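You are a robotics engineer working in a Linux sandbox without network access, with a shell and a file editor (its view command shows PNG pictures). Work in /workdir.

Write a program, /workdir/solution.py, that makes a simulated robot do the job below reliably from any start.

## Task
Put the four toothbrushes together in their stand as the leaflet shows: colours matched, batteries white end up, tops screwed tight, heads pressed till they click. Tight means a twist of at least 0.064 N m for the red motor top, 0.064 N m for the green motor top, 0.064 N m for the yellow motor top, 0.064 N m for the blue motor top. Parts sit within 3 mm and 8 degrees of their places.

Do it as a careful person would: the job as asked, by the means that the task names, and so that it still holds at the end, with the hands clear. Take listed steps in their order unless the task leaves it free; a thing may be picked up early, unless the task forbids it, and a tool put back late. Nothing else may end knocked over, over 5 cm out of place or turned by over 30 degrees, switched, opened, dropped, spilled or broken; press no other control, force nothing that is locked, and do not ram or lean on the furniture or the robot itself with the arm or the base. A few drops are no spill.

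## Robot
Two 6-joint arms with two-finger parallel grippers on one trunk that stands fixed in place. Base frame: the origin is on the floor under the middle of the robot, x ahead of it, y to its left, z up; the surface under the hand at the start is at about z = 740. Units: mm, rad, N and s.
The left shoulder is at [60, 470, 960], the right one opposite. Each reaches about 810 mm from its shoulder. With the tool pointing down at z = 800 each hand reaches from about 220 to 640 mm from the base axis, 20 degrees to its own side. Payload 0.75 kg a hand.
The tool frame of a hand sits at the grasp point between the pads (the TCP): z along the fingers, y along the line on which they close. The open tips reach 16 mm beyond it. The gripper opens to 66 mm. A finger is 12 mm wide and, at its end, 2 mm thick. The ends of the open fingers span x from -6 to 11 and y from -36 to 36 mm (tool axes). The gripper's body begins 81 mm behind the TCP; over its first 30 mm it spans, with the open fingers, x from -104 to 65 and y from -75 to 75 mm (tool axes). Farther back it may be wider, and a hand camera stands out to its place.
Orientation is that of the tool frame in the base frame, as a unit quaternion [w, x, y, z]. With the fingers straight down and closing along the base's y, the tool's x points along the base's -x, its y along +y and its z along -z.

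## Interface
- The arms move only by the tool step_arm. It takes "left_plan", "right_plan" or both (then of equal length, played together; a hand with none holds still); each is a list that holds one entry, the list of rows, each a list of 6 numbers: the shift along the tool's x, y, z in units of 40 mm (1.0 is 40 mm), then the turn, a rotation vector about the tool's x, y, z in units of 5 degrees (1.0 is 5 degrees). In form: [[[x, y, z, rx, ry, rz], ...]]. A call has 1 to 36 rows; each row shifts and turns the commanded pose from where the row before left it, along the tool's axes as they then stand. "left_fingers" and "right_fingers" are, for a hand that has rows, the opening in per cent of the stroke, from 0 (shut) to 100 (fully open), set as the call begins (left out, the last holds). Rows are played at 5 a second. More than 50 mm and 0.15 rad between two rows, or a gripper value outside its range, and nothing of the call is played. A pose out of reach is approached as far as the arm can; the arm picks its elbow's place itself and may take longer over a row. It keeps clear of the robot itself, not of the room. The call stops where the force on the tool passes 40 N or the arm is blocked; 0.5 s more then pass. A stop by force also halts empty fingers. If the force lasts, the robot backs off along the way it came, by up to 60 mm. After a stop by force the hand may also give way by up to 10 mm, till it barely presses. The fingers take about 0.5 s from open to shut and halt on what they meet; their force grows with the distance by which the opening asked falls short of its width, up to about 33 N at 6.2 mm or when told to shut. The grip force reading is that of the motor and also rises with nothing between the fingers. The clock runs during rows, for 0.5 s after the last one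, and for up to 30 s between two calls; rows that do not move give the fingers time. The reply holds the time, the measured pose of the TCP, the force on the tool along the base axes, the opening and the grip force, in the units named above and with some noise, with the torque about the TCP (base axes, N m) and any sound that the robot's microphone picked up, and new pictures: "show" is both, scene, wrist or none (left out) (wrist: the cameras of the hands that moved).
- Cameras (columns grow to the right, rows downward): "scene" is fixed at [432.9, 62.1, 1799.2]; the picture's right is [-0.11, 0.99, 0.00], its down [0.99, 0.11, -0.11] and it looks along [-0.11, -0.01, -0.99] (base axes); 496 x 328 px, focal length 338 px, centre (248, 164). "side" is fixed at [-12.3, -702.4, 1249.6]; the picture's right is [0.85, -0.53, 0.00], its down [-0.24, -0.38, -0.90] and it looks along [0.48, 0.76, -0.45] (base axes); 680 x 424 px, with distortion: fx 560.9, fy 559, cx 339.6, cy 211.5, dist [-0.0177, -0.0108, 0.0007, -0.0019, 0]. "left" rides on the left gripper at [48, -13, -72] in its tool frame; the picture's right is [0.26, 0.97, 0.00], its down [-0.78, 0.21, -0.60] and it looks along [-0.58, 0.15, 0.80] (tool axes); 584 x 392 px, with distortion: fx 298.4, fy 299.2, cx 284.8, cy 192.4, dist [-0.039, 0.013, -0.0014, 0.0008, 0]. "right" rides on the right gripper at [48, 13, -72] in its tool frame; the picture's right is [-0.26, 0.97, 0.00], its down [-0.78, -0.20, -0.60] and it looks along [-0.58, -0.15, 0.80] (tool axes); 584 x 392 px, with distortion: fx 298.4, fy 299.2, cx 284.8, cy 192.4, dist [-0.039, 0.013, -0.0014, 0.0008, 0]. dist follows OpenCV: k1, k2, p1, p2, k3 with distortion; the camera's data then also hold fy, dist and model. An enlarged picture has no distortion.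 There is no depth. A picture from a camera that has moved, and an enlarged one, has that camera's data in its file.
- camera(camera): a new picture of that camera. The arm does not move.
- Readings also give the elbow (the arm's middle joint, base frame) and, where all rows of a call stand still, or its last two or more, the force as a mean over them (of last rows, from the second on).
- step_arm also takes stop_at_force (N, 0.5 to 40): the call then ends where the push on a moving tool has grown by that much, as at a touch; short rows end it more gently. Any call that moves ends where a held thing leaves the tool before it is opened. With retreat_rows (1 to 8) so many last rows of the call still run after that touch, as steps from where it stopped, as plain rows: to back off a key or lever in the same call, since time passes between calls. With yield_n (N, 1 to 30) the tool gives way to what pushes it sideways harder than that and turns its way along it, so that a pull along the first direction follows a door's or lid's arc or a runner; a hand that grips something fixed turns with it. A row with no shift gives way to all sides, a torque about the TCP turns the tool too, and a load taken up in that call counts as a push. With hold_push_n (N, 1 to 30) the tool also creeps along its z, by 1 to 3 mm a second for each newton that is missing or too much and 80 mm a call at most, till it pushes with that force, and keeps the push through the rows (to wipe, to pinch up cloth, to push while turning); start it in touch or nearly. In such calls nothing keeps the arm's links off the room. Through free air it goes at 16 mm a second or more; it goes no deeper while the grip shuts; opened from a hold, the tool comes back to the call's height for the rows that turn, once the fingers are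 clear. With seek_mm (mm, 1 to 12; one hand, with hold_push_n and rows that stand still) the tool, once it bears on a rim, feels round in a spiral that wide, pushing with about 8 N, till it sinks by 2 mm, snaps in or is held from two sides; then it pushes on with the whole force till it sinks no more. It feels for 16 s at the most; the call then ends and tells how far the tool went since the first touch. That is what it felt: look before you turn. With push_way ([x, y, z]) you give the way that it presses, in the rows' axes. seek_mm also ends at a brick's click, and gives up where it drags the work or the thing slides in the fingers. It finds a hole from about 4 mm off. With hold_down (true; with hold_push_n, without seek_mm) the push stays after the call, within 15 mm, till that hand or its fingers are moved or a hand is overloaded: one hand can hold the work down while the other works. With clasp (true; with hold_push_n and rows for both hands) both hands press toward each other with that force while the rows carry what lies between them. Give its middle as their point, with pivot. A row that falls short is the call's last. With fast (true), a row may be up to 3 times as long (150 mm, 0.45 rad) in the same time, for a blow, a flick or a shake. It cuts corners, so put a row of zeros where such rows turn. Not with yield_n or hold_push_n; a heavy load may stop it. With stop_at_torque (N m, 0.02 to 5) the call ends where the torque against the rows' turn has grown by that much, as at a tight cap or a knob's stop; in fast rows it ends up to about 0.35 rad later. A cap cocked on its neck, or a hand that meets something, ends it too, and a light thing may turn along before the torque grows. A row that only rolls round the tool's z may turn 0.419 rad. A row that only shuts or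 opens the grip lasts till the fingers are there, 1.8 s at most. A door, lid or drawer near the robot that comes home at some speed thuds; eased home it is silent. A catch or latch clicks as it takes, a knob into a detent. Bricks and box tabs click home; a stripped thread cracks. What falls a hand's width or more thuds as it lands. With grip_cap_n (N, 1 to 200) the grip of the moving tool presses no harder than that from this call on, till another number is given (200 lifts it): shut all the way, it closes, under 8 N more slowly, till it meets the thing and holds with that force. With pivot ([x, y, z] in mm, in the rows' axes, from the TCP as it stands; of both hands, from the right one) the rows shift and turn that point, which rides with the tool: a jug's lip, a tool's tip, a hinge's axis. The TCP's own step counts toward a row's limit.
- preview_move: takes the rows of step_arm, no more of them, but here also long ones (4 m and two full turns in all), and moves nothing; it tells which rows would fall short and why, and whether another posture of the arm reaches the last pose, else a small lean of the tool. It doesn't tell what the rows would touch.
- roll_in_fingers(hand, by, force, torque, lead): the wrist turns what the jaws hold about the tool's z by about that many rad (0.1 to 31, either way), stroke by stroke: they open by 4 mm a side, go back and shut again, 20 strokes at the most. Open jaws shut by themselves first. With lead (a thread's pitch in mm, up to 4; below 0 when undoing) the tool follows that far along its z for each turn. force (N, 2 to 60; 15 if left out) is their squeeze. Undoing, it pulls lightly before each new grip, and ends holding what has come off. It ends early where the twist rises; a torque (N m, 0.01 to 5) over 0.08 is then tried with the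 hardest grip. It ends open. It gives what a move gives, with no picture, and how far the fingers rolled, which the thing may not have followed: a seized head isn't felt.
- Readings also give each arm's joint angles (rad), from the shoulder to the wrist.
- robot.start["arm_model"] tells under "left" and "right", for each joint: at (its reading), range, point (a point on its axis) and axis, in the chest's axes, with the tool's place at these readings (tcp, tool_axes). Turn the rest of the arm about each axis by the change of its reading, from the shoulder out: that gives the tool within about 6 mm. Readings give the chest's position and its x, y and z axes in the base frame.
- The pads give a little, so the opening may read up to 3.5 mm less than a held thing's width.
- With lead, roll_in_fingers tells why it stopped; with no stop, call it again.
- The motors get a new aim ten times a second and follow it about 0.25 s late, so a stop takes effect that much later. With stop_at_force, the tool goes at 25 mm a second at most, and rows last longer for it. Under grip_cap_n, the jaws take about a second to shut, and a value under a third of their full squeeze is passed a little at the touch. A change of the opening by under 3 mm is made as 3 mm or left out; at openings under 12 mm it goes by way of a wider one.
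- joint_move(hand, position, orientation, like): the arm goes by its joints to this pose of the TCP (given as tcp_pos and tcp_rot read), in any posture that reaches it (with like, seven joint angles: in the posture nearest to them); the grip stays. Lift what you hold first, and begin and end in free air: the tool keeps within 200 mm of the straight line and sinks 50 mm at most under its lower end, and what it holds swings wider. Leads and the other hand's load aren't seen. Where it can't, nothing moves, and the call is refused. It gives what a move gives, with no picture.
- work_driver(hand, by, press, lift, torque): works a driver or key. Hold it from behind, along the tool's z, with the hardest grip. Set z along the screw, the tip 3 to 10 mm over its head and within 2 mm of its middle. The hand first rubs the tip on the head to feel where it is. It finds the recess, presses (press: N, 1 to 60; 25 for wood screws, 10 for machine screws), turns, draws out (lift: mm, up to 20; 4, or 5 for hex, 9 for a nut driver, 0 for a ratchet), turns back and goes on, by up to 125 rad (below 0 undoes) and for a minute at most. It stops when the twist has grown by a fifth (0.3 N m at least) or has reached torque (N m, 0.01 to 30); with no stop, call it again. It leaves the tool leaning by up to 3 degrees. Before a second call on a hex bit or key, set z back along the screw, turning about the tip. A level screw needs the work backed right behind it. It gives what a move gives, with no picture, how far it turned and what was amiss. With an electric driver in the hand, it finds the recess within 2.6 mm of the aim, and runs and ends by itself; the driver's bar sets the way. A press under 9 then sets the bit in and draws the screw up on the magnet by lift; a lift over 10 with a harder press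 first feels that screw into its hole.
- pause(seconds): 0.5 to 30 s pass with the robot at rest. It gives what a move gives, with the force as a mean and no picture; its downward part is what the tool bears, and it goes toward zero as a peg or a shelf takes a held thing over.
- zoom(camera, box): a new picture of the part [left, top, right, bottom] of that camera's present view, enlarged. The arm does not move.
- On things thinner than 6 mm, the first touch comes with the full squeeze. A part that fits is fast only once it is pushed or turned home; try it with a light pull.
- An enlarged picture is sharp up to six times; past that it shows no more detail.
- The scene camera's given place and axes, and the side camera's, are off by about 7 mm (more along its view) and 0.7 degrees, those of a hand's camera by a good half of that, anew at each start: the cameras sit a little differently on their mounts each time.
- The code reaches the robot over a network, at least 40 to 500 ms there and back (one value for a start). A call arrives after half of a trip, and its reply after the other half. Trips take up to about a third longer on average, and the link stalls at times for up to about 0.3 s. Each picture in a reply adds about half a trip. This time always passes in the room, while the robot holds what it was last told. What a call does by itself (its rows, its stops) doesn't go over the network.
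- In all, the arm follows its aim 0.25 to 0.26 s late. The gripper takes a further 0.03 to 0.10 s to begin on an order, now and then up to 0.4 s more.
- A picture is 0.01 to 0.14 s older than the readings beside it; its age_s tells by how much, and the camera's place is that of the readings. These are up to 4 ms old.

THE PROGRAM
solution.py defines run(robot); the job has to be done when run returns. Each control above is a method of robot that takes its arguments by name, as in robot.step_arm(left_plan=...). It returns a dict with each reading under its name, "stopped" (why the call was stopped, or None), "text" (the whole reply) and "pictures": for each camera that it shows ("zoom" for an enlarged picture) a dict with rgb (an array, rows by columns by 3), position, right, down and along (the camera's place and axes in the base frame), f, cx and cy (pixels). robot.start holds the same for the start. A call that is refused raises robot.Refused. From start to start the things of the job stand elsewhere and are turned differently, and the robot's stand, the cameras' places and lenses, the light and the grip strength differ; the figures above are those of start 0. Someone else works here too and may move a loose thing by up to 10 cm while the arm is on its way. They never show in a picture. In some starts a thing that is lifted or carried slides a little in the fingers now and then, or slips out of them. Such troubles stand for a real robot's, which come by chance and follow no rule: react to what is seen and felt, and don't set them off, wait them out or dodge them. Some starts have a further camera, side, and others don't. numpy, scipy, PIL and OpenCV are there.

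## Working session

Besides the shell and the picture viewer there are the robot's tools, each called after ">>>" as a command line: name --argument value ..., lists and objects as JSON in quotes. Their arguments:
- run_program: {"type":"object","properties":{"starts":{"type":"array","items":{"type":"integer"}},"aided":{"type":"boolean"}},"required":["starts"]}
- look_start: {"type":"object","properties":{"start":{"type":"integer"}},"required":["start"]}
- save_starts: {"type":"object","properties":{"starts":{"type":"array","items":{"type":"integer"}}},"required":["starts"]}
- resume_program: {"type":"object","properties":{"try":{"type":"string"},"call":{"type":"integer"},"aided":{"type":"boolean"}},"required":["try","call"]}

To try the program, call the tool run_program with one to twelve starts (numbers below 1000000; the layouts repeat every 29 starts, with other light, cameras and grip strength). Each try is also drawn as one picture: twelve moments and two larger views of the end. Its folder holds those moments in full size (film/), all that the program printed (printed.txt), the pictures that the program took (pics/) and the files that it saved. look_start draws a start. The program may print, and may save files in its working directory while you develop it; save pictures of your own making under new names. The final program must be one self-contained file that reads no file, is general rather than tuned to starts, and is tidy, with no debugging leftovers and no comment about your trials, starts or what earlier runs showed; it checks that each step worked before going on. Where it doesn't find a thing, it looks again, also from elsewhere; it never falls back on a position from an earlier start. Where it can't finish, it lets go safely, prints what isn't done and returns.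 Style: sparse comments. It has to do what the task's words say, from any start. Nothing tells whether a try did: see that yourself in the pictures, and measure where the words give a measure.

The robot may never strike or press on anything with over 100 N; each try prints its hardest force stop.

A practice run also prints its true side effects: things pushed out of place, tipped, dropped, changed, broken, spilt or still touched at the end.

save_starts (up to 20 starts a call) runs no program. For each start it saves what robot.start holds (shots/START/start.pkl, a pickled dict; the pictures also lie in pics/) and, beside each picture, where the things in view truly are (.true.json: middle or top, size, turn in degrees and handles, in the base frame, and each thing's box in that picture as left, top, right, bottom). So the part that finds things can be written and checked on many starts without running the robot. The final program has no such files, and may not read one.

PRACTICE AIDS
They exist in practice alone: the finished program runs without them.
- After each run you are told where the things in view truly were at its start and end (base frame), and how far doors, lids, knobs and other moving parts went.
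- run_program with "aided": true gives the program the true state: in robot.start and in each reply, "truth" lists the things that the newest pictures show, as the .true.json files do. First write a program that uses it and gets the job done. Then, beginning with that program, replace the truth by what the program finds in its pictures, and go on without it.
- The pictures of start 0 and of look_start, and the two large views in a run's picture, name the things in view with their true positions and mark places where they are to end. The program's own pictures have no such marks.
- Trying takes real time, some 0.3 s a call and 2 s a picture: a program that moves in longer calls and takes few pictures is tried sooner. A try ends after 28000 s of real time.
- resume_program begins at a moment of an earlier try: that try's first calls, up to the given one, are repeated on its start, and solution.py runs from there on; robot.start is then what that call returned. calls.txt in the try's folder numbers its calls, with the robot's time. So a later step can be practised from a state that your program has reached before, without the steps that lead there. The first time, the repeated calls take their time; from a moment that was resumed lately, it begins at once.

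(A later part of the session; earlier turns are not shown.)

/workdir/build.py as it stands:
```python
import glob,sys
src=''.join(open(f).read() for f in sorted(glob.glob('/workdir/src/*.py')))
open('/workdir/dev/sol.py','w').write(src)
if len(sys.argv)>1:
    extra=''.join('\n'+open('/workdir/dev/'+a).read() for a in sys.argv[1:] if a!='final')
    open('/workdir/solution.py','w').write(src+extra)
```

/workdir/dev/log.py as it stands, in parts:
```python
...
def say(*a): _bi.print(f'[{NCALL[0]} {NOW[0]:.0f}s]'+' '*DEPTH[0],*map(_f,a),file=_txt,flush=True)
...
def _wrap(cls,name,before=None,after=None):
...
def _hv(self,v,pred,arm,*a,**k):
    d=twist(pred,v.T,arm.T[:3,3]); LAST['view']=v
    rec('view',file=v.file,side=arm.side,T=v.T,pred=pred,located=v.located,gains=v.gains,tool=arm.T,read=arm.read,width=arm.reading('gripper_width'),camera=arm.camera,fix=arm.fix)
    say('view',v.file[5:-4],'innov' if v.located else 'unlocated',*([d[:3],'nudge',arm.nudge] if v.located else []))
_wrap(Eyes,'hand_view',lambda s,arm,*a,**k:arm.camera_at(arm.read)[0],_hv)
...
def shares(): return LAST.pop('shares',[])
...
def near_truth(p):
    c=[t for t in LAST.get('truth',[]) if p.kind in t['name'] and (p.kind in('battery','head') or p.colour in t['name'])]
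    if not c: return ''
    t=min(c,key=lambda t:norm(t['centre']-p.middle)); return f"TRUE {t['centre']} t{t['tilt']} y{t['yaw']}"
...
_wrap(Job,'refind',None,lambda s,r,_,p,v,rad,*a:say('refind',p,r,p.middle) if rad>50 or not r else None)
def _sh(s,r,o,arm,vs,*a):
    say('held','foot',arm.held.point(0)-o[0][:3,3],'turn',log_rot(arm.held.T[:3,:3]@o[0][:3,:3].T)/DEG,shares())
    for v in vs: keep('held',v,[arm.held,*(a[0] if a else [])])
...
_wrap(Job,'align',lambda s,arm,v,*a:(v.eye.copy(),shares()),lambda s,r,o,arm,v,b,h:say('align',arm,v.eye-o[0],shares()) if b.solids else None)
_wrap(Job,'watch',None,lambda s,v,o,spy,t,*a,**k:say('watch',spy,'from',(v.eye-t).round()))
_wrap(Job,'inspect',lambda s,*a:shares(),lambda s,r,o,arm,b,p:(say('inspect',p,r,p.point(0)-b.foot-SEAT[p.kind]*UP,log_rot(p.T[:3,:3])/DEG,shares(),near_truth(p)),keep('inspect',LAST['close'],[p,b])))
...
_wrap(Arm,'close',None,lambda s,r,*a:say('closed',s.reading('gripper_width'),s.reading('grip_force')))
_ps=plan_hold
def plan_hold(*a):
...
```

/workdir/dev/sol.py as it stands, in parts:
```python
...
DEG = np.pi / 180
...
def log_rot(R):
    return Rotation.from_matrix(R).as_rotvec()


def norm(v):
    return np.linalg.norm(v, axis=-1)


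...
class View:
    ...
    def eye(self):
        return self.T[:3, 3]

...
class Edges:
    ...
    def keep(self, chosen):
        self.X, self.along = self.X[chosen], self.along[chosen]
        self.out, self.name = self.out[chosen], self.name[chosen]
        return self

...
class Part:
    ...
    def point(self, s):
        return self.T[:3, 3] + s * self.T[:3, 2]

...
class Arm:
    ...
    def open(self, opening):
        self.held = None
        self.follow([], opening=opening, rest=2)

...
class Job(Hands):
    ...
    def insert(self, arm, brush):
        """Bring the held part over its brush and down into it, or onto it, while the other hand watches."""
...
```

```bash
cd /workdir && cat src/40_arm.py
```

```text
# ---------------------------------------------------------------- arms

UPPER_ARM, FOREARM, HAND = np.array([59.55, 0, 300]), 300.0, 199.744
TOOL = rot_y(np.pi / 2)
DOWN = rot_y(np.pi)
STROKE = 66.0
JOINTS = [0, 1, 3, 4, 5, 6]
# calibration: shift of the base, joint offsets, sag of the joints per N m, camera mount
SPREAD = np.r_[[12, 12, 6], np.array([2, 1, 1, 4, 2, 3]) * DEG,
               np.array([1e-3, 0.04, 0.08, 0.5, 0.5, 0.5]) * DEG, [4, 4, 6], [0.45 * DEG] * 3]
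SOFTNESS = 1e-3 / np.array([200, 270, 450, 150, 300, 20])
SLACK = certainty([0.3, 0.3, 0.3, 0.07, 0.07, 0.07])


class Link:
    """The robot and its latest readings."""

    def __init__(self, robot):
        self.robot, self.readings = robot, robot.start

    def call(self, control, **arguments):
        try:
            reply = getattr(self.robot, control)(**arguments)
        except self.robot.Refused as refusal:
            raise Trouble(f'{control} was refused: {refusal}') from None
        if 'left_tcp_pos' in reply:
            self.readings = reply
        return reply


class Arm:
    """An arm with its calibration. q are true joint angles, read and command those of the motors."""

    def __init__(self, link, side):
        self.link, self.side, self.sign = link, side, 1 if side == 'right' else -1
        start = link.readings
        model = start['arm_model'][side]
        self.shoulder = np.add(start['chest position'], model['point'][1]).round()
        self.low, self.high = np.array(model['range'])[JOINTS].T
        self.mount = inv(self.read_pose()) @ camera_pose(start['pictures'][side])
        self.fix, self.spread = np.zeros(len(SPREAD)), np.diag(SPREAD ** 2)
        self.sightings = []
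        self.opening, self.held, self.hold, self.nudge = STROKE, None, None, np.zeros(3)
        self.refresh()
        self.command, self.sense, self.wider = self.read, np.ones(6), np.zeros(6)

    def reading(self, name):
        return self.link.readings[f'{self.side}_{name}']

    def read_pose(self):
        return pose(Rotation.from_quat(np.roll(self.reading('tcp_rot'), -1)).as_matrix(),
                    self.reading('tcp_pos'))

    def chain(self, q):
        """The tool's pose, a point on each joint's axis, and the axes."""
        s = self.sign
        R1 = rot_z(s * q[0])
        elbow = self.shoulder + R1 @ rot_y(q[1]) @ UPPER_ARM
        R3 = R1 @ rot_y(q[1] + q[2] - np.pi / 2)
        wrist = elbow + FOREARM * R3[:, 0]
        R5 = R3 @ rot_x(s * q[3]) @ rot_y(q[4])
        T = pose(R5 @ rot_x(s * q[5]) @ TOOL, wrist + HAND * R5[:, 0])
        return (T, np.array([self.shoulder, self.shoulder, elbow, wrist, wrist, wrist]),
                np.array([s * UP, R1[:, 1], R1[:, 1], s * R3[:, 0], R5[:, 1], s * R5[:, 0]]))

    def jacobian(self, q, about):
        _, points, axes = self.chain(q)
        return np.vstack([np.cross(axes, about - self.base - points).T, axes.T])

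    def weight(self, q):
        """Roughly the torque of gravity at each joint."""
        T, points, axes = self.chain(q)
        moment = np.zeros((6, 3))
        for mass, centre, joints in ((0.8, 0.3 * points[1] + 0.7 * points[2], 2),
                                     (0.8, points[2:4].mean(0), 3),
                                     (0.9, apply(T, [-8, 0, -105]), 6)):
            moment[:joints] += mass * (centre - points[:joints])
        return 0.00981 * (moment[:, 0] * axes[:, 1] - moment[:, 1] * axes[:, 0])

    def error(self, q):
        return self.fix[3:9] + self.fix[9:15] * self.weight(q)

    @property
    def base(self):
        return self.fix[:3] + self.nudge

    def tool(self, q):
        return shifted(self.chain(q)[0], self.base)

    @property
    def camera(self):
        """The camera's pose in the tool's axes."""
        return self.mount @ pose(exp_rot(self.fix[18:]), self.fix[15:18])

    def solve_all(self, T):
        """Joint angles for poses of the tool, and the room that they leave to every limit."""
        x, y, z = np.moveaxis(T[..., :3, 3] - self.base - HAND * T[..., :3, 2] - self.shoulder, -1, 0)
        a, r = norm(UPPER_ARM), np.hypot(x, y)
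        d = np.hypot(r, z)
        lean = np.arctan2(r, z) - np.arccos(np.clip((a * a + d * d - FOREARM ** 2) / (2 * a * d), -1, 1))
        heading, pitch = np.arctan2(y, x), np.arctan2(a * np.cos(lean) - z, r - a * np.sin(lean))
        M = np.swapaxes(rot_z(heading) @ rot_y(pitch), -1, -2) @ T[..., :3, :3] @ TOOL.T
        q2, s = lean - np.arctan2(UPPER_ARM[0], UPPER_ARM[2]), self.sign
        q = np.stack([s * heading, q2, pitch + np.pi / 2 - q2, s * np.arctan2(M[..., 1, 0], -M[..., 2, 0]),
                      np.arccos(np.clip(M[..., 0, 0], -1, 1)), s * np.arctan2(M[..., 0, 1], M[..., 0, 2])], -1)
        motors = q - self.fix[3:9]
        room = np.minimum(motors - self.low, self.high - motors).min(-1)
        return q, np.min([room, (a + FOREARM - 1 - d) / 100, (r - 110) / 200, (q[..., 4] - 0.2) / 2], 0)

    def solve(self, T, margin=0.05):
        q, room = self.solve_all(T)
        return q if room > margin else None

    def refresh(self):
        """Take in the readings; the tool's pose adds digits to the joint angles."""
        q, T = np.array(self.reading('joint angles'))[JOINTS], self.read_pose()
        model = self.chain(q)[0]
        scale = np.array([10] * 3 + [1600] * 3)
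        J = self.jacobian(q, model[:3, 3] + self.base) * scale[:, None]
        self.read = q + np.linalg.solve(J.T @ J + np.eye(6) * 1e7,
                                        J.T @ (twist(model, T, model[:3, 3]) * scale))
        self.q = self.read + self.error(self.read)
        self.T = self.tool(self.q)
        if self.held:
            self.held.T = self.T @ self.hold

    def balls(self, opening=0):
        """The hand and what it holds, in the tool's axes."""
        hand = hand_balls(max(self.reading('gripper_width'), opening), self.sign)
        return np.vstack([hand, self.held.balls(self.hold)]) if self.held else hand

    def bulk(self, *poses):
        """The forearm as it stands and the hand, there and at more poses, as balls."""
        elbow, wrist = self.chain(self.q)[1][2:4] + self.base
        forearm = np.c_[np.linspace(elbow, wrist, 8), np.full(8, 42)]
        return np.vstack([forearm] + [placed(T, self.balls()) for T in (self.T, *poses)])

    def aim(self, target, distance, R, down=-0.25):
        """The pose with these axes from which the camera sees the target ahead of the fingers."""
        C = self.camera
        return pose(R, target - R @ (distance * C[:3, :3] @ unit([0, down, 1]) + C[:3, 3]))

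    def correct(self, shift):
        """Take the hand to lie this far from where it was thought to be, until it travels on."""
        self.nudge = self.nudge + shift
        self.refresh()

    def camera_at(self, read):
        """The camera's true pose at these motor angles and its change with the calibration."""
        q = read + self.error(read)
        T = self.tool(q) @ self.camera
        J = self.jacobian(q, T[:3, 3])
        return T, np.hstack([np.eye(6, 3), J, J * self.weight(read), np.kron(np.eye(2), T[:3, :3])])

    def learn(self, read, T, H, g):
        """Add a sighting of the stand and fit the calibration to all of them."""
        slack = H @ np.linalg.inv(H + SLACK)
        self.sightings.append((read, T, H - slack @ H, g - slack @ g))
        self.nudge = np.zeros(3)
        for _ in range(4 if len(self.sightings) < 10 else 1):
            A, b = np.diag(SPREAD ** -2.0), -self.fix / SPREAD ** 2
            for read, T, H, g in self.sightings:
                model, J = self.camera_at(read)
                off = twist(T, model, T[:3, 3])
                trust = 1 if len(self.sightings) < 10 else 1 / (1 + off @ H @ off / 60)
                A, b = A + trust * J.T @ H @ J, b + trust * J.T @ (g - H @ off)
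            self.spread = np.linalg.inv(A)
            self.fix = self.fix + self.spread @ b
        self.refresh()

    def lag(self, q, sense):
        """How far friction leaves the motors from their command as they turn up (1) or down (-1)."""
        load = self.weight(q)[1]
        return np.where(sense > 0, [-2.3, -1.3 * load, -5.5, -2, 0.5, -3],
                        [2.3, 3.7 * load, 2.5, 2, 4, 3]) * 1e-3 - sense * self.wider

    def follow(self, path, opening=None, rest=0, free=True, **options):
        """Go through true joint angles, one to a row, with commands that take up the friction."""
        at, before, commands = self.read, self.sense, [self.command]
        for q in path:
            want = q - self.error(q)
            moves = np.abs(want - at) > 8e-4
            self.sense = np.where(moves, np.sign(want - at), self.sense)
            at = np.where(moves, want, at)
            commands.append(np.where(moves, at - self.lag(q, self.sense), commands[-1]))
        reply = self.play(commands + commands[-1:] * rest, opening, **options)
        if free:
            surprise = (self.read - at) * (commands[-1] != commands[0])
            self.command = self.command + 0.55 * surprise
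            self.wider = np.clip(self.wider - 0.06 * surprise * (self.sense - before), -1.5e-3, 6e-3)
        return reply

    def play(self, commands, opening=None, show=None, **options):
        """Send a chain of motor commands, of which the first is the present one."""
        rows, A = [], self.chain(commands[0])[0]
        for a, b in zip(commands, commands[1:]):
            D, roll = inv(A) @ self.chain(b)[0], (a == b)[:5].all()
            count = int(max(norm(D[:3, 3]) / 44, norm(log_rot(D[:3, :3])) / (0.4 if roll else 0.135))) + 1
            for k in range(1, count + 1):
                B = self.chain(a + (b - a) * k / count)[0]
                D, A = inv(A) @ B, B
                rows.append(np.r_[D[:3, 3] / 40, log_rot(D[:3, :3]) / (5 * DEG)].round(9).tolist())
        if opening is not None:
            self.opening = float(np.clip(opening, 0, STROKE))
            options[f'{self.side}_fingers'] = 100 * self.opening / STROKE
        rows = rows or [[0.0] * 6]
        while rows:
            batch, rows = rows[:36], rows[36:]
            if show and not rows:
                options['show'] = show
            reply = self.link.call('step_arm', **{f'{self.side}_plan': [batch]}, **options)
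            if reply['stopped']:
                break
        self.refresh()
        self.command = commands[-1]
        if reply['stopped']:
            self.command = self.read
        elif 'hold_push_n' in options:
            self.recover_command(A[:3, :3])
        if reply['stopped'] and 'hold_push_n' not in options:
            raise Trouble(reply['stopped'])
        return reply

    def recover_command(self, R):
        """A push has moved the command. It has kept its axes R; the joints with little play tell the rest."""
        guess = self.read - self.lag(self.q, self.sense)
        J = self.jacobian(guess, np.zeros(3))[3:]
        gain = J.T * np.array([2, 14, 6, 3, 3, 4])[:, None] ** 2
        self.command = guess + gain @ np.linalg.solve(J @ gain, log_rot(R @ self.chain(guess)[0][:3, :3].T))

    def straight(self, T, step=20, start=None):
        """Joint angles along the straight way to a pose, or None."""
        A = self.T if start is None else start
        d = twist(A, T, A[:3, 3])
        count = int(max(norm(d[:3]) / step, norm(d[3:]) / 0.1)) + 1
        path = [self.solve(twisted(A, d * k / count, A[:3, 3]), 0) for k in range(count + 1)]
        if any(q is None for q in path) or np.abs(np.diff(path, axis=0)).max() > 0.6:
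            return None
        return path[1:]

    def swing(self, q, start=None):
        """Joint angles along an even turn of all joints, easing out at the end."""
        q0 = self.q if start is None else start
        poses = [self.chain(q0 + (q - q0) * t)[0] for t in np.linspace(0, 1, 7)]
        steps = np.array([twist(a, b, a[:3, 3]) for a, b in zip(poses, poses[1:])])
        count = int(6 * max(norm(steps[:, :3]).max() / 40, norm(steps[:, 3:]).max() / 0.13)) + 1
        return [q0 + (q - q0) * t for t in np.r_[1:count, count - 0.3, count] / count]

    def foot(self, T):
        """The point that fine moves are for: the foot of the held part, else the grasp point."""
        return (T @ self.hold if self.held else T)[:3, 3]

    def line(self, T, step=20, **options):
        """Go straight. The shoulder has much play, so the other joints spare it a small turn back."""
        path = self.straight(T, step)
        if path is None:
            raise Trouble('the straight way is out of reach')
        ahead = (np.array(path)[:, 1] - self.q[1]) * self.sense[1]
        behind = np.maximum.accumulate(np.maximum(ahead, 0)) - ahead
        if behind.max() < 0.01:
            K = np.linalg.inv(self.jacobian(path[-1], self.foot(T))) * [0.15, 0.15, 0.7, 0.01, 0.01, 0.01]
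            path = path + np.outer(behind * self.sense[1], K @ K[1] / (K[1] @ K[1]))
        return self.follow(path, **options)

    def settle(self, T, step, across, along, way=UP, **options):
        """Go to a pose, and correct till it is met closely enough across a way and along it."""
        self.line(T, step, rest=1, **options)
        for _ in range(3):
            off = self.foot(T) - self.foot(self.T)
            if norm(np.cross(off, way)) < across and abs(off @ way) < along:
                break
            self.line(shifted(T, -np.clip(off @ way, -along / 2, along / 2) * way), rest=1)
        if norm(self.foot(T) - self.foot(self.T)) > along + 6:
            raise Trouble(f'the {self.side} hand does not get to its place')

    def close(self, width, force=200):
        self.follow([], opening=0, rest=3, grip_cap_n=force)
        if not self.grips(width):
            raise Trouble('the fingers did not close on the part')

    def grips(self, width):
        return -3.5 < self.reading('gripper_width') - width < 1.5

    def open(self, opening):
        self.held = None
        self.follow([], opening=opening, rest=2)

    def bear_down(self, force, path=(), rest=0, **options):
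        """Keep pushing straight down, through a path or at rest. The shoulder's play is taken up first."""
        self.sense = np.where(np.arange(6) == 1, 1, self.sense)
        play = (self.read - self.lag(self.q, self.sense) - self.command) * (np.arange(6) == 1)
        if play[1] > 0.008:
            self.play([self.command, self.command + play])
        return self.follow(path, rest=rest, free=False, hold_push_n=force,
                           push_way=(-self.T[2, :3]).tolist(), **options)

    def draw(self, poses, rest):
        """Go through some poses while bearing down lightly, and go on bearing down."""
        path, start = [], self.T
        for T in poses:
            T = shifted(T, (self.foot(self.T) - self.foot(T))[2] * UP)
            leg, start = self.straight(T, 1.6, start), T
            if leg is None:
                raise Trouble('the straight way is out of reach')
            path += leg
        path = np.array(path)
        path[:, 1] = np.maximum.accumulate(np.maximum(path[:, 1], self.q[1]))
        self.bear_down(2.5, [self.q] * 2 + list(path), rest)

    def press(self, forces):
        """Press straight down with one force after the other, till it clicks; then ease off."""
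        start, trim = self.T, np.zeros(6)
        J = self.jacobian(self.q, start[:3, 3])
        self.sense = np.where(J[2] < 0, 1, -1)
        lag = self.lag(self.q, self.sense)
        for force in forces:
            T = shifted(start, (self.T[2, 3] - start[2, 3]) * UP)
            q = self.solve_all(T)[0]
            reply = self.play([self.command] + [q - self.error(q) - lag - force * SOFTNESS * J[2] + trim] * 3)
            trim += 0.7 * np.linalg.solve(J, twist(self.T, T, T[:3, 3]) * [1, 1, 0, 1, 1, 1])
            clicked = any(word in reply['text'] for word in ('click', 'snap'))
            if clicked:
                break
        self.play([self.command] + [self.read - lag] * 2)
        return clicked
```

```bash
cd /workdir && cat src/55_plans.py
```

```text
# ---------------------------------------------------------------- planning

AMPLE = 25.0
TILTS, SPINS = np.arange(-170, 181, 10) * DEG, np.arange(0, 360, 10) * DEG
# grips: height on the part's axis, how far the finger tips reach past it, spare opening, cost
GRIPS = {'handle': [(58, 10, 10, 0), (58, 6, 10, 0.5), (46, 9, 10, 0.6), (56, 3, 6, 2), (26, 5, 7, 2)],
         'battery': [(36, 6, 10, 0), (35, 3.5, 10, 0.4), (34, 2, 6, 1.5), (20, 3, 7, 2)],
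         'top': [(30, 10, 10, 0), (30, 6, 10, 0.5), (37, 7, 8, 1), (30, 3, 6, 2), (11, 4, 6, 2.5)],
         'ring': [(4.4, 5, 10, 0), (4.4, 2.8, 10, 0), (5.2, 1.8, 10, 0.3), (6.2, 0.8, 10, 0.8), (6.2, 1, 5, 2)],
         'head': [(17, 7, 10, 0), (16, 3.5, 10, 0.6), (17, 5, 6, 1.5)]}
# a part is drawn into its entry with a lean, so that its low edge catches the far side
LEAN = {'handle': 7 * DEG, 'battery': 10 * DEG, 'top': -7 * DEG, 'ring': 0, 'head': 0}
# straight moves at a grasp: back along the fingers, and up
PICKING = [(0, 0), (15, 0), (35, 0), (65, 0), (0, 20), (0, 45)]
PLACING = [(0, 0), (0, 20), (0, 45), (0, 70)]


def tool_axes(heading, tilt):
    return rot_z(heading) @ rot_y(-tilt) @ DOWN


def grasp(height, depth, heading, tilt):
    """The tool's pose in the axes of a part."""
    R = tool_axes(heading, tilt)
    return pose(R, np.multiply.outer(height, UP) + (np.asarray(depth)[..., None] - 16) * R[..., 2])


def backed(T, back, up=0):
    return shifted(T, up * UP - back * T[..., :3, 2])


def grasps(kind):
    """All grasps of a part by grip, tilt and spin, their openings and what they cost in themselves."""
    height, depth, spare, cost = np.array(GRIPS[kind]).T[..., None, None]
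    G = grasp(height, depth, SPINS, TILTS[:, None])
    cost = cost + np.zeros(G.shape[:3])
    if kind == 'head':
        on_bristles = (np.abs(np.sin(SPINS)) > 0.52) & (np.abs(TILTS)[:, None] < 55 * DEG)
        cost += np.where(on_bristles, np.inf, 2 * np.sin(SPINS) ** 2)
    return G, WIDTH[kind] + spare.ravel(), cost


class World:
    """Everything that stands on the table."""

    def __init__(self, stand):
        self.stand, self.parts, self.leaflet, self.cloths = stand, [], None, None
        self.brushes = {c: Brush(c, stand.hole(c, FLOOR)) for c in stand.colours}

    def things(self, *without):
        return [t for t in self.parts + list(self.brushes.values()) if t.solids and t not in without]

    def perched(self, part):
        return any(norm((part.middle - brush.foot)[:2]) < 15 for brush in self.brushes.values())

    def fixtures(self, X):
        """The distance from the wall at the table's left end and from the robot's platform and bases."""
        x, y, z = np.moveaxis(X, -1, 0)
        return np.min([590 - apply(inv(self.stand.T), X)[..., 1], np.maximum(x - 200, z - 845),
                       np.maximum(np.hypot(x - 60, np.abs(y) - 470) - 105, z - 1000)], 0)

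    def room(self, T, balls, skip=(), other=None, ground=True):
        """The room that balls leave as they ride with each of the poses T. other are more balls."""
        X, r = apply(T, balls[:, :3]), balls[:, 3]
        room = np.full(X.shape[:-1], AMPLE)
        if ground and len(X):
            room = np.min([room, (self.stand.distance(X) - r) * np.where(r < 4.5, 8, 1), self.fixtures(X) - r], 0)
        if self.leaflet and len(X):
            soft = self.cloths.distance(X) - r
            room = np.min([room, self.leaflet.distance(X) - r + 2, 4 + np.maximum(soft, soft / 6)], 0)
        low, high = X.min((0, 1), initial=np.inf), X.max((0, 1), initial=-np.inf)
        for thing in self.things(*skip):
            middle, reach = thing.middle, thing.length / 2 + 8 + AMPLE
            if norm(middle - np.clip(middle, low, high)) < reach + r.max():
                near = norm(X - middle) < reach + r
                steady = 2 * (abs(thing.axis[2]) < 0.5)
                room[near] = np.minimum(room[near], thing.distance(X[near]) - (near * r)[near] + steady)
        for ball in () if other is None else other:
            if norm(ball[:3] - np.clip(ball[:3], low, high)) < AMPLE + ball[3] + r.max():
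                room = np.minimum(room, norm(X - ball[:3]) - r - ball[3] - 3)
        return room.min(-1)

    def cost(self, arm, T, opening, moves, skip=(), other=None, margin=0):
        """How awkward tool poses are for an arm, with the straight moves that start at them."""
        shape, T = T.shape[:-2], T.reshape(-1, 4, 4)
        cost, balls = np.full(len(T), np.inf), hand_balls(opening, arm.sign)
        q, slack = arm.solve_all(T)
        good = np.flatnonzero((slack > 0.08) & (T[:, 2, 2] < 0.4))
        room = np.full(len(T), AMPLE)
        for move in moves:
            moved = backed(T[good], *move)
            there, spare = arm.solve_all(moved)
            room[good] = np.minimum(room[good], self.room(moved, balls, skip, other) - margin)
            good = good[(spare > 0.03) & (np.abs(there - q[good]).max(-1) < 1) & (room[good] > -1.5)]
        tight = 8 / np.maximum(room[good], 1.5) + 4 * np.maximum(1.5 - room[good], 0)
        cost[good] = (tight + 0.12 / np.minimum(slack[good], 0.5) + 0.15 * np.abs(q[good, 3])
                      + 0.05 * np.abs(q[good, 5]) + 0.4 / (q[good, 2] - 0.19) ** 2 + 1 + T[good, 2, 2])
        return cost.reshape(shape)


# an arm takes a part with one grasp; at the goal, the same grasp may have another spin
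Move = namedtuple('Move', 'cost arm take give opening goal final')
# an arm turns a top clockwise through these tool poses, given in the axes of the brush
Stroke = namedtuple('Stroke', 'cost arm poses sweep')


class Planner:
    """Plans how a part gets to a goal, if need be by way of a place where the grip is changed."""

    def __init__(self, world, arms, part, avoid=()):
        self.world, self.arms, self.part = world, arms, part
        self.G, self.openings, self.own = grasps(part.kind)
        for G in avoid:
            self.own = self.own + 3 * (norm(self.G[..., :3, 2] - G[:3, 2]) < 0.3)

    def costs(self, arm, T, moves):
        return np.array([self.world.cost(arm, T @ G, opening, moves, [self.part])
                         for G, opening in zip(self.G, self.openings)])

    def taking(self, arm):
        """Of grasps that are equally good, the one nearest to the present posture is better."""
        way = np.abs(arm.solve_all(self.part.T @ self.G)[0] - arm.q).max(-1)
        return self.costs(arm, self.part.T, PICKING) + np.minimum(way, 0.6)

    def seating(self, arm, goal):
        """Grasps are better from above, and where the camera sees the part's foot."""
        camera = self.G @ arm.camera
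        foot = apply(inv(camera), np.zeros(3))
        return (self.costs(arm, goal, PLACING) + (TILTS[:, None] / 1.1) ** 2
                + ramp(-foot[..., 1] / np.maximum(foot[..., 2], 1), 0.4, 0.6)
                + 1.5 * ramp(unit(camera[..., :3, 3])[..., 2], 0.96, 0.99))

    def pair(self, arm, taking, giving, goal):
        if self.part.kind == 'head':
            total = taking + giving + self.own
            take = give = np.unravel_index(total.argmin(), total.shape)
        else:
            total = (taking + self.own).min(-1) + giving.min(-1)
            grip = np.unravel_index(total.argmin(), total.shape)
            take, give = (*grip, (taking + self.own)[grip].argmin()), (*grip, giving[grip].argmin())
        return Move(total.min(), arm, self.G[take], self.G[give], self.openings[take[0]], goal, True)

    def rest_poses(self):
        """Poses on free spots of the mat and the table where the part could be set down."""
        stand, part = self.world.stand, self.part
        spots = grid((290, 520), (-400, 400), 10)
        spots[:, 2] = stand.ground(spots)
        rim = circle(0, part.length / 2 + 12, count=12)[0]
        spots = spots[(np.ptp(stand.ground(spots[:, None] + rim), axis=1) == 0) & (spots[:, 2] < DECK)]
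        free = np.min([stand.distance(spots + 70 * UP), self.world.cloths.distance(spots)]
                      + [thing.distance(spots + 10 * UP) for thing in self.world.things(part)], 0)
        score = (np.minimum(free, 90) + 8 * np.minimum(stand.distance(spots[:, None] + rim + 9 * UP).min(1), 9)
                 - 0.05 * norm(spots - part.middle) - 0.2 * np.abs(spots[:, 0] - 380) + 2 * (spots[:, 2] - TABLE))
        lying = rot_z(np.arange(0, 360, 45) * DEG) @ rot_y(np.pi / 2)
        hull = Part(part.kind, part.colour, np.eye(4)).hull() - part.length / 2 * UP
        for _ in range(4):
            spot = spots[score.argmax()]
            score[norm(spots - spot) < 130] -= 1000
            for R in [np.eye(3), *lying]:
                yield pose(R, spot - (hull @ R[2]).min() * UP - part.length / 2 * R[:, 2])

    def plan(self, goal):
        takings = {arm: self.taking(arm) for arm in self.arms}
        seatings = {arm: self.seating(arm, goal) for arm in self.arms}
        best = min((self.pair(arm, takings[arm], seatings[arm], goal) for arm in self.arms), key=by_cost)
        least = min((cost + self.own).min() for cost in takings.values()) + 7
        for count, T in enumerate(self.rest_poses()):
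            if best.cost < least + count / 3:
                break
            there = {arm: self.costs(arm, T, PICKING) for arm in self.arms}
            first = min((self.pair(arm, takings[arm], there[arm], T) for arm in self.arms), key=by_cost)
            then = min(self.pair(arm, there[arm], seatings[arm], goal).cost for arm in self.arms)
            first = first._replace(cost=first.cost + min(then, 50) + 0.5 * (T[2, 2] < 0.5), final=False)
            best = min(best, first, key=by_cost)
        if best.cost == np.inf:
            raise Trouble(f'there is no way to take the {self.part}')
        return best


def by_cost(option):
    return option.cost


def plan_draw(world, arm, goal):
    """The way along which a held part is best drawn into its entry, and its lean for that.
    The shoulder should not have to rise while it pushes."""
    ways, best = circle(0, 1, count=12)[0], (np.inf, EX, 0 * EX)
    upright = arm.solve_all(goal @ inv(arm.hold))[0]
    for way, share in product(ways, (1, 0.6)):
        lean = share * LEAN[arm.held.kind] * np.cross(UP, way)
        start, end = (twisted(goal, np.r_[d * way, lean], goal[:3, 3]) @ inv(arm.hold) for d in (-2, 4))
        shoulder = [arm.solve_all(start)[0][1], arm.solve_all(end)[0][1], upright[1]]
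        cost = (world.cost(arm, end, arm.reading('gripper_width'), PLACING[:2], [arm.held])
                + np.maximum(-np.diff(shoulder), 0) @ [300, 100] - 5 * share)
        best = min(best, (cost, way, lean), key=lambda option: option[0])
    return best[1:]


def plan_stroke(world, arm, brush, other=None):
    """The best turn that an arm can give the top of a brush: long if it works alone, else short."""
    headings, tilts = np.arange(0, -360, -5) * DEG, np.arange(-30, 91, 6) * DEG
    G = grasp(SEAT['top'] + 33, 9, headings, tilts[:, None])
    T = pose(p=brush.foot) @ G
    costs = world.cost(arm, T, WIDTH['top'] + 10, [(0, 0), (25, 0), (60, 0)], [brush], other)
    best = Stroke(np.inf, arm, None, 0)
    for poses, cost, q in zip(G, costs, arm.solve_all(T)[0]):
        cost = np.where(np.abs(q - np.roll(q, 1, 0)).max(1) < 0.45, cost, np.inf)
        for count in (4, 6, 10, 13, 19, 25, 31, 37, 46, 56, 61)[:None if other is None else 3]:
            spans = (np.arange(len(cost))[:, None] + np.arange(count)) % len(cost)
            total = cost[spans].max(1) + (140 if other is None else 25) / (count - 1)
            if total.min() < best.cost:
                best = Stroke(total.min(), arm, poses[spans[total.argmin()]], (count - 1) * 5 * DEG)
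    return best


def plan_hold(world, arms, brush):
    """The arm and the grasp with which to hold a handle, and the stroke of the other arm."""
    headings, tilts = np.arange(0, 360, 5) * DEG, np.arange(60, 91, 5) * DEG
    G = grasp(np.array([46, 52, 58])[:, None, None], 6, headings, tilts[:, None]).reshape(-1, 4, 4)
    T, best = pose(p=brush.foot) @ G, (np.inf,)
    for holder, turner in (arms, arms[::-1]):
        costs = world.cost(holder, T, WIDTH['handle'] + 8, [(0, 0), (25, 0), (55, 0)], [brush])
        for _ in range(8):
            k = costs.argmin()
            if costs[k] + 2 < best[0]:
                stroke = plan_stroke(world, turner, brush, placed(T[k], hand_balls(WIDTH['handle'], holder.sign)))
                if costs[k] + stroke.cost < best[0]:
                    best = (costs[k] + stroke.cost, holder, G[k], stroke)
            costs[norm(G[:, :3, 2] - G[k, :3, 2]) < 0.15] += 3
    if len(best) == 1:
        raise Trouble(f'the two hands do not fit round the {brush}')
    return best[1:]
```

```bash
cd /workdir && cat src/45_eyes.py && cat tmp/pl.py && ls tmp/found*.pkl && cat dev/stat.py
```

```text
# ---------------------------------------------------------------- looking

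class Eyes:
    """Takes pictures and finds out from where they were taken."""

    def __init__(self, link, arms):
        self.link, self.arms, self.stand = link, arms, None
        self.gains = {name: np.ones(3) for name in link.readings['pictures']}
        self.lenses = {arm: View(link.readings['pictures'][arm.side], np.ones(3)) for arm in arms}

    def fixed_views(self, name):
        """Enlarged views of the table from a fixed camera. The first call also finds the stand."""
        picture = self.link.call('camera', camera=name)['pictures'][name]
        whole = View(picture, self.gains[name])
        middle = self.enlarge(name, whole, np.array([[x, y, MAT] for x in (300, 560) for y in (-220, 320)]))
        stand = find_stand(middle)
        if stand is None:
            raise Trouble(f'the {name} camera does not show the stand')
        self.stand, self.gains[name] = self.stand or stand, middle.gains
        whole = View(picture, middle.gains)
        whole.T = self.stand.T @ inv(stand.T) @ middle.T @ inv(middle.given) @ whole.given
        tiles = [apply(self.stand.T, [[x + i, y + j, MAT + 20] for i in (-125, 125) for j in (-160, 160)])
                 for x, y in ((-80, -300), (-80, 0), (-80, 300), (130, -300), (130, 300))]
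        return [self.enlarge(name, whole, tile) for tile in tiles]

    def plain_view(self, arm, picture):
        """A hand camera's picture at the pose that the calibration gives, with the fingers masked."""
        view = View(picture, self.gains[arm.side])
        for hand in self.arms:
            hand.refresh()
        view.T, view.doubt = arm.T @ arm.camera @ inv(arm.read_pose() @ arm.mount) @ view.given, 0.8
        for hand, side in product(self.arms, (-1, 1)):
            if hand is arm or side * unit(view.eye - hand.T[:3, 3]) @ hand.T[:3, 1] > -0.3:
                view.paint(view.hidden, apply(hand.T, finger_corners(hand.reading('gripper_width'), side)))
        grow = np.ones((int(view.f / (60 if len(arm.sightings) > 5 else 10)) | 1,) * 2, np.uint8)
        dark = cv2.dilate((view.rgb.max(2) < 0.2).astype(np.uint8), np.ones((5, 5), np.uint8))
        view.hidden = cv2.dilate(view.hidden, grow) & dark | cv2.erode(view.hidden, grow)
        return view

    def hand_view(self, arm, picture, parts):
        """The same, placed by the stand where that is in sight, which also improves the calibration."""
        view, J = self.plain_view(arm, picture), arm.camera_at(arm.read)[1]
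        doubt = J @ arm.spread @ J.T + np.linalg.inv(SLACK)
        blur = np.sqrt(np.trace(doubt[3:, 3:]))
        fingers = view.hidden.copy()
        for part in parts:
            part.paint(view, view.hidden, 2)
        if blur > 0.6 * DEG:
            aim_roughly(view, self.stand)
            doubt = np.linalg.inv(certainty([15, 15, 15, 4, 4, 4]))
        found = locate(view, self.stand, np.linalg.inv(doubt * 4), view.f * min(0.033, 8 * blur))
        if found:
            if not arm.sightings:
                view.balance(self.stand.grey(view))
                self.gains[arm.side] = view.gains
            arm.learn(arm.read, view.T, *found)
            arm.correct((view.T @ inv(arm.camera) - arm.T)[:3, 3])
        else:
            view.T = arm.T @ arm.camera
        view.hidden, view.doubt = fingers, 0.8 if found else 2.5
        return view

    def zoom(self, name, view, X):
        """The part of a view that shows the points X, enlarged six times at the most."""
        uv = view.project(X)
        half = view.size / 2 * np.clip((np.ptp(uv, axis=0) / view.size).max(), 1 / 6, 1)
        middle = np.clip((uv.min(0) + uv.max(0)) / 2, half, view.size - half)
        box = [int(round(x)) for x in np.r_[middle - half, middle + half]]
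        return self.link.call('zoom', camera=name, box=box)['pictures']['zoom']

    def enlarge(self, name, view, X):
        close = View(self.zoom(name, view, X), self.gains[name])
        close.T = view.T @ inv(view.given) @ close.given
        return close

    def close_up(self, arm, X):
        lens = self.lenses[arm]
        lens.T = arm.T @ arm.camera
        shown = lens.frames(lens.project(X), -20)
        return self.plain_view(arm, self.zoom(arm.side, lens, X[shown] if shown.any() else X))
import sys; sys.path.insert(0,'/workdir/tmp')
from sv import *
class L: pass
def mkarm(side,start=5):
    l=L(); l.readings=pickle.load(open(f'/workdir/shots/{start}/start.pkl','rb')); return Arm(l,side)
arms=[mkarm(s) for s in('left','right')]
def desc(G): 
    z=G[:3,2]; th=np.arctan2(-G[2,0],-G[2,2]); return f"{th/DEG:.0f}"
def tl(T): return f"{angle(T[:3,2],-UP)/DEG:.0f}"
def mkworld(S):
    T,P,lf,cl=pickle.load(open(f'/workdir/tmp/found{S}.pkl','rb')); w=World(Stand(T)); w.leaflet,w.cloths=lf,cl; w.parts=[Part(*x) for x in P]
    for p in w.parts: p.T=shifted(p.T,-UP*(w.stand.distance(p.hull()).min()))
    return w
if __name__=='__main__':
  for S in map(int,sys.argv[1:]):
    w=mkworld(S); t0=time.time(); out=[]
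    for kind in SEAT:
        for c in('blue','red','yellow','green'):
            b=w.brushes[c]; cand=[p for p in w.parts if p.kind==kind and(p.colour==c or kind in('battery','head'))]
            if cand:
                p=min(cand,key=lambda p:norm(p.middle-b.foot)+ (p.middle[1]*(1 if c in('blue','yellow') else -1))); txt=''
                for k in range(3):
                    try: m=Planner(w,arms,p).plan(pose(w.stand.T[:3,:3],b.foot+RELEASE[kind]*UP))
                    except Trouble as e: txt+='FAIL'; break
                    txt+=f"{m.arm.side[0]}{desc(m.give)}/{tl(p.T@m.take)}={m.cost:.0f}"
                    if m.final: break
                    p.T=m.goal; txt+=f">{'U' if p.T[2,2]>.5 else 'L'}>"
                if m.cost>8.5 or k or 'FAIL' in txt: out.append(f"{kind[0] if kind!='head' else 'D'}{c[0]}:{txt}")
                w.parts.remove(p)
            b.add(kind)
            if kind=='top':
                sk=min((plan_stroke(w,a,b) for a in arms),key=by_cost); txt=f"[{c[0]} {sk.arm.side[0]}{desc(sk.poses[0])}x{sk.sweep/DEG:.0f}"
                try: h,G,sk=plan_hold(w,arms,b); txt+=f" {sk.arm.side[0]}{desc(sk.poses[0])}x{sk.sweep/DEG:.0f}={sk.cost:.0f} h{desc(G)}]"
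                except Trouble: txt+=' NOHOLD]'
                if S in(1,2,7,10,14): out.append(txt)
    print(S,round(time.time()-t0),*out,flush=True)
tmp/found1.pkl
tmp/found10.pkl
tmp/found14.pkl
tmp/found16.pkl
tmp/found18.pkl
tmp/found2.pkl
tmp/found20.pkl
tmp/found21.pkl
tmp/found22.pkl
tmp/found25.pkl
tmp/found7.pkl
tmp/found8.pkl
import sys,re,glob,collections
import numpy as np
S=collections.defaultdict(list)
for f in sorted(glob.glob('/workdir/runs/'+sys.argv[1]+'*/log.txt')):
    cur=None
    for l in open(f):
        m=re.match(r'\[(\d+) (\d+)s\]',l)
        if not m: continue
        n,t=int(m[1]),int(m[2])
        if '===' in l or 'END' in l:
            if cur: cur.update(calls=n-cur['n'],time=t-cur['t']); S[cur['k']].append(cur)
            w=l.split(); cur=dict(k=w[4] if 'MOUNT' in l else w[3],n=n,t=t,seq='',fail=False,run=f.split('/')[-2]) if '===' in l else None
        elif cur:
            if ' bear 2.5' in l: cur['seq']+='b'
            elif ' bear 4 3' in l: cur['seq']+='s'
            elif 'set_down' in l and '!!' not in l: cur['seq']+='D'
            elif 'survey' in l: cur['seq']+='V'
            elif 'PRINT' in l: cur['seq']+='!'
for k,v in S.items():
    print(k,len(v),'calls',int(np.median([c['calls'] for c in v])),'time',int(np.median([c['time'] for c in v])),dict(collections.Counter(c['seq'] for c in v)))
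```

```bash
cd /workdir && python3 - <<'E'
import sys; sys.path.insert(0,'tmp')
s=open('dev/log.py').read()
def rep(a,b):
    global s
    assert a in s, a
    s=s.replace(a,b)
rep("located=v.located","located=v.doubt<1")
rep("'innov' if v.located else 'unlocated',*([d[:3],'nudge',arm.nudge] if v.located else [])","'innov' if v.doubt<1 else 'unlocated',*([d[:3],'nudge',arm.nudge] if v.doubt<1 else [])")
a=s.index("def _sh("); b=s.index("_wrap(Job,'watch'")
s=s[:a]+'''def _sh(s,r,o,arm,own,second=None,others=()):
    say('held',r,'foot',arm.held.point(0)-o[0][:3,3],'turn',log_rot(arm.held.T[:3,:3]@o[0][:3,:3].T)/DEG,shares(),near_truth(arm.held),'mid',arm.held.middle)
    for v in [own]+[second]*bool(second): keep('held',v,[arm.held,*others])
_wrap(Job,'see_held',lambda s,arm,*a,**k:(arm.held.T,shares()),_sh)
_wrap(Job,'align',lambda s,vs,*a:({a:v.eye.copy() for a,v in vs.items()},shares()),lambda s,r,o,vs,b,h:say('align',*[x for a,v in vs.items() for x in (a,v.eye-o[0][a])],shares()) if b.solids else None)
'''+s[b:]
rep("_ps=plan_hold","""_pd=plan_draw
def plan_draw(w,arm,g):
    way,lean=_pd(w,arm,g); say('draw way',way,'lean',norm(lean)/DEG); return way,lean
_ps=plan_hold""")
open('dev/log.py','w').write(s)
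E
python3 build.py log.py; python3 dev/names.py dev/sol.py; cat tmp/sv.py | head -20; export OMP_NUM_THREADS=1 OPENBLAS_NUM_THREADS=1; (python3 tmp/pl.py 1 7 8 10 16 > tmp/pl1.txt 2>&1 &) ; python3 tmp/pl.py 2 14 18 20 25; sleep 3; cat tmp/pl1.txt
```

```text
unused globals ['angle']
unknown attrs ['BACK', 'CELL', 'CORNER', 'HALF', 'HIGH', 'Refused', 'SIZE', '_replace', 'arm', 'final', 'give', 'goal', 'poses', 'start', 'sweep']
long lines 3 lines 2085
import sys,time; sys.path.insert(0,'/workdir/dev')
from util import *
def dataset(S):
    run=f'/workdir/runs/024_start{S}'; L=load(run); views=[]; 
    whole=[x for x in L if x['kind']=='shot' and x['tag']=='whole'][0]; st=Stand(whole['stand'])
    def mk(x):
        v=View(loadpic(run+'/'+x['file']),x['gains']); v.T=x['T']; return v
    tiles=[mk(x) for x in L if x['kind']=='shot' and x['tag']=='tile']
    hands=[]; calib=[]
    for k,x in enumerate(L):
        if x['kind']=='view':
            v=mk(x); v.doubt=1 if x['located'] else 3; T=v.T; v.T=x['camera']
            for side in(-1,1): v.paint(v.hidden,finger_corners(x['width'],side),2)
            v.T=T
            if L[k+1]['kind']=='mark': hands.append(v)
            elif not any(y['kind']=='shot' for y in L[k+1:k+3]): calib.append(v)
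    truth=[x for x in L if x['kind']=='truth'][0]['things']
    return st,mk(whole),tiles,hands,calib,truth
KN={'brush handle':'handle','motor top':'top','name ring':'ring','battery':'battery','brush head':'head'}
def compare(parts,truth,off):
2 26 tb:r100/14=9 [b r30x150 l30x45=5 h70] [r l-6x300 r48x25=14 h60] [y l30x150 l36x45=5 h70] [g l0x300 l-12x45=5 h70]
14 29 by:l90/1=10 bg:r90/1=10 [b r0x300 r-12x45=5 h70] [r l0x300 l-12x45=4 h70] [y r12x150 l36x45=6 h70] [g l0x300 l-6x45=6 h70]
18 24 hy:r-120/32=10>L>r-60/30=5
20 22 tr:l100/14=9
25 25 hb:r-110/19=9>L>r-60/30=5 bb:r-80/18=9
1 21 tb:r110/12=10 [b r0x300 l42x45=6 h70] tr:l-50/44=23 [r l0x300 r48x45=6 h70] ty:r80/22=9 [y l36x90 r-24x45=7 h80] tg:l90/11=10 [g l12x90 l-24x45=6 h80]
7 28 [b l0x300 l18x45=5 h65] [r l0x300 r48x25=9 h60] [y l0x300 l-24x45=5 h60] [g l0x300 l-24x45=5 h60]
8 24 hg:l-110/30=11>L>l-60/30=5 tr:l-80/11=12
10 32 [b r-6x300 l30x45=6 h60] [r l-6x300 r30x45=6 h60] ty:r60/32=9 [y r0x300 r-18x45=8 h60] tg:l-80/22=9 [g l0x300 l-18x45=8 h60]
16 22 hg:l-60/36=9 tg:l100/15=10
```

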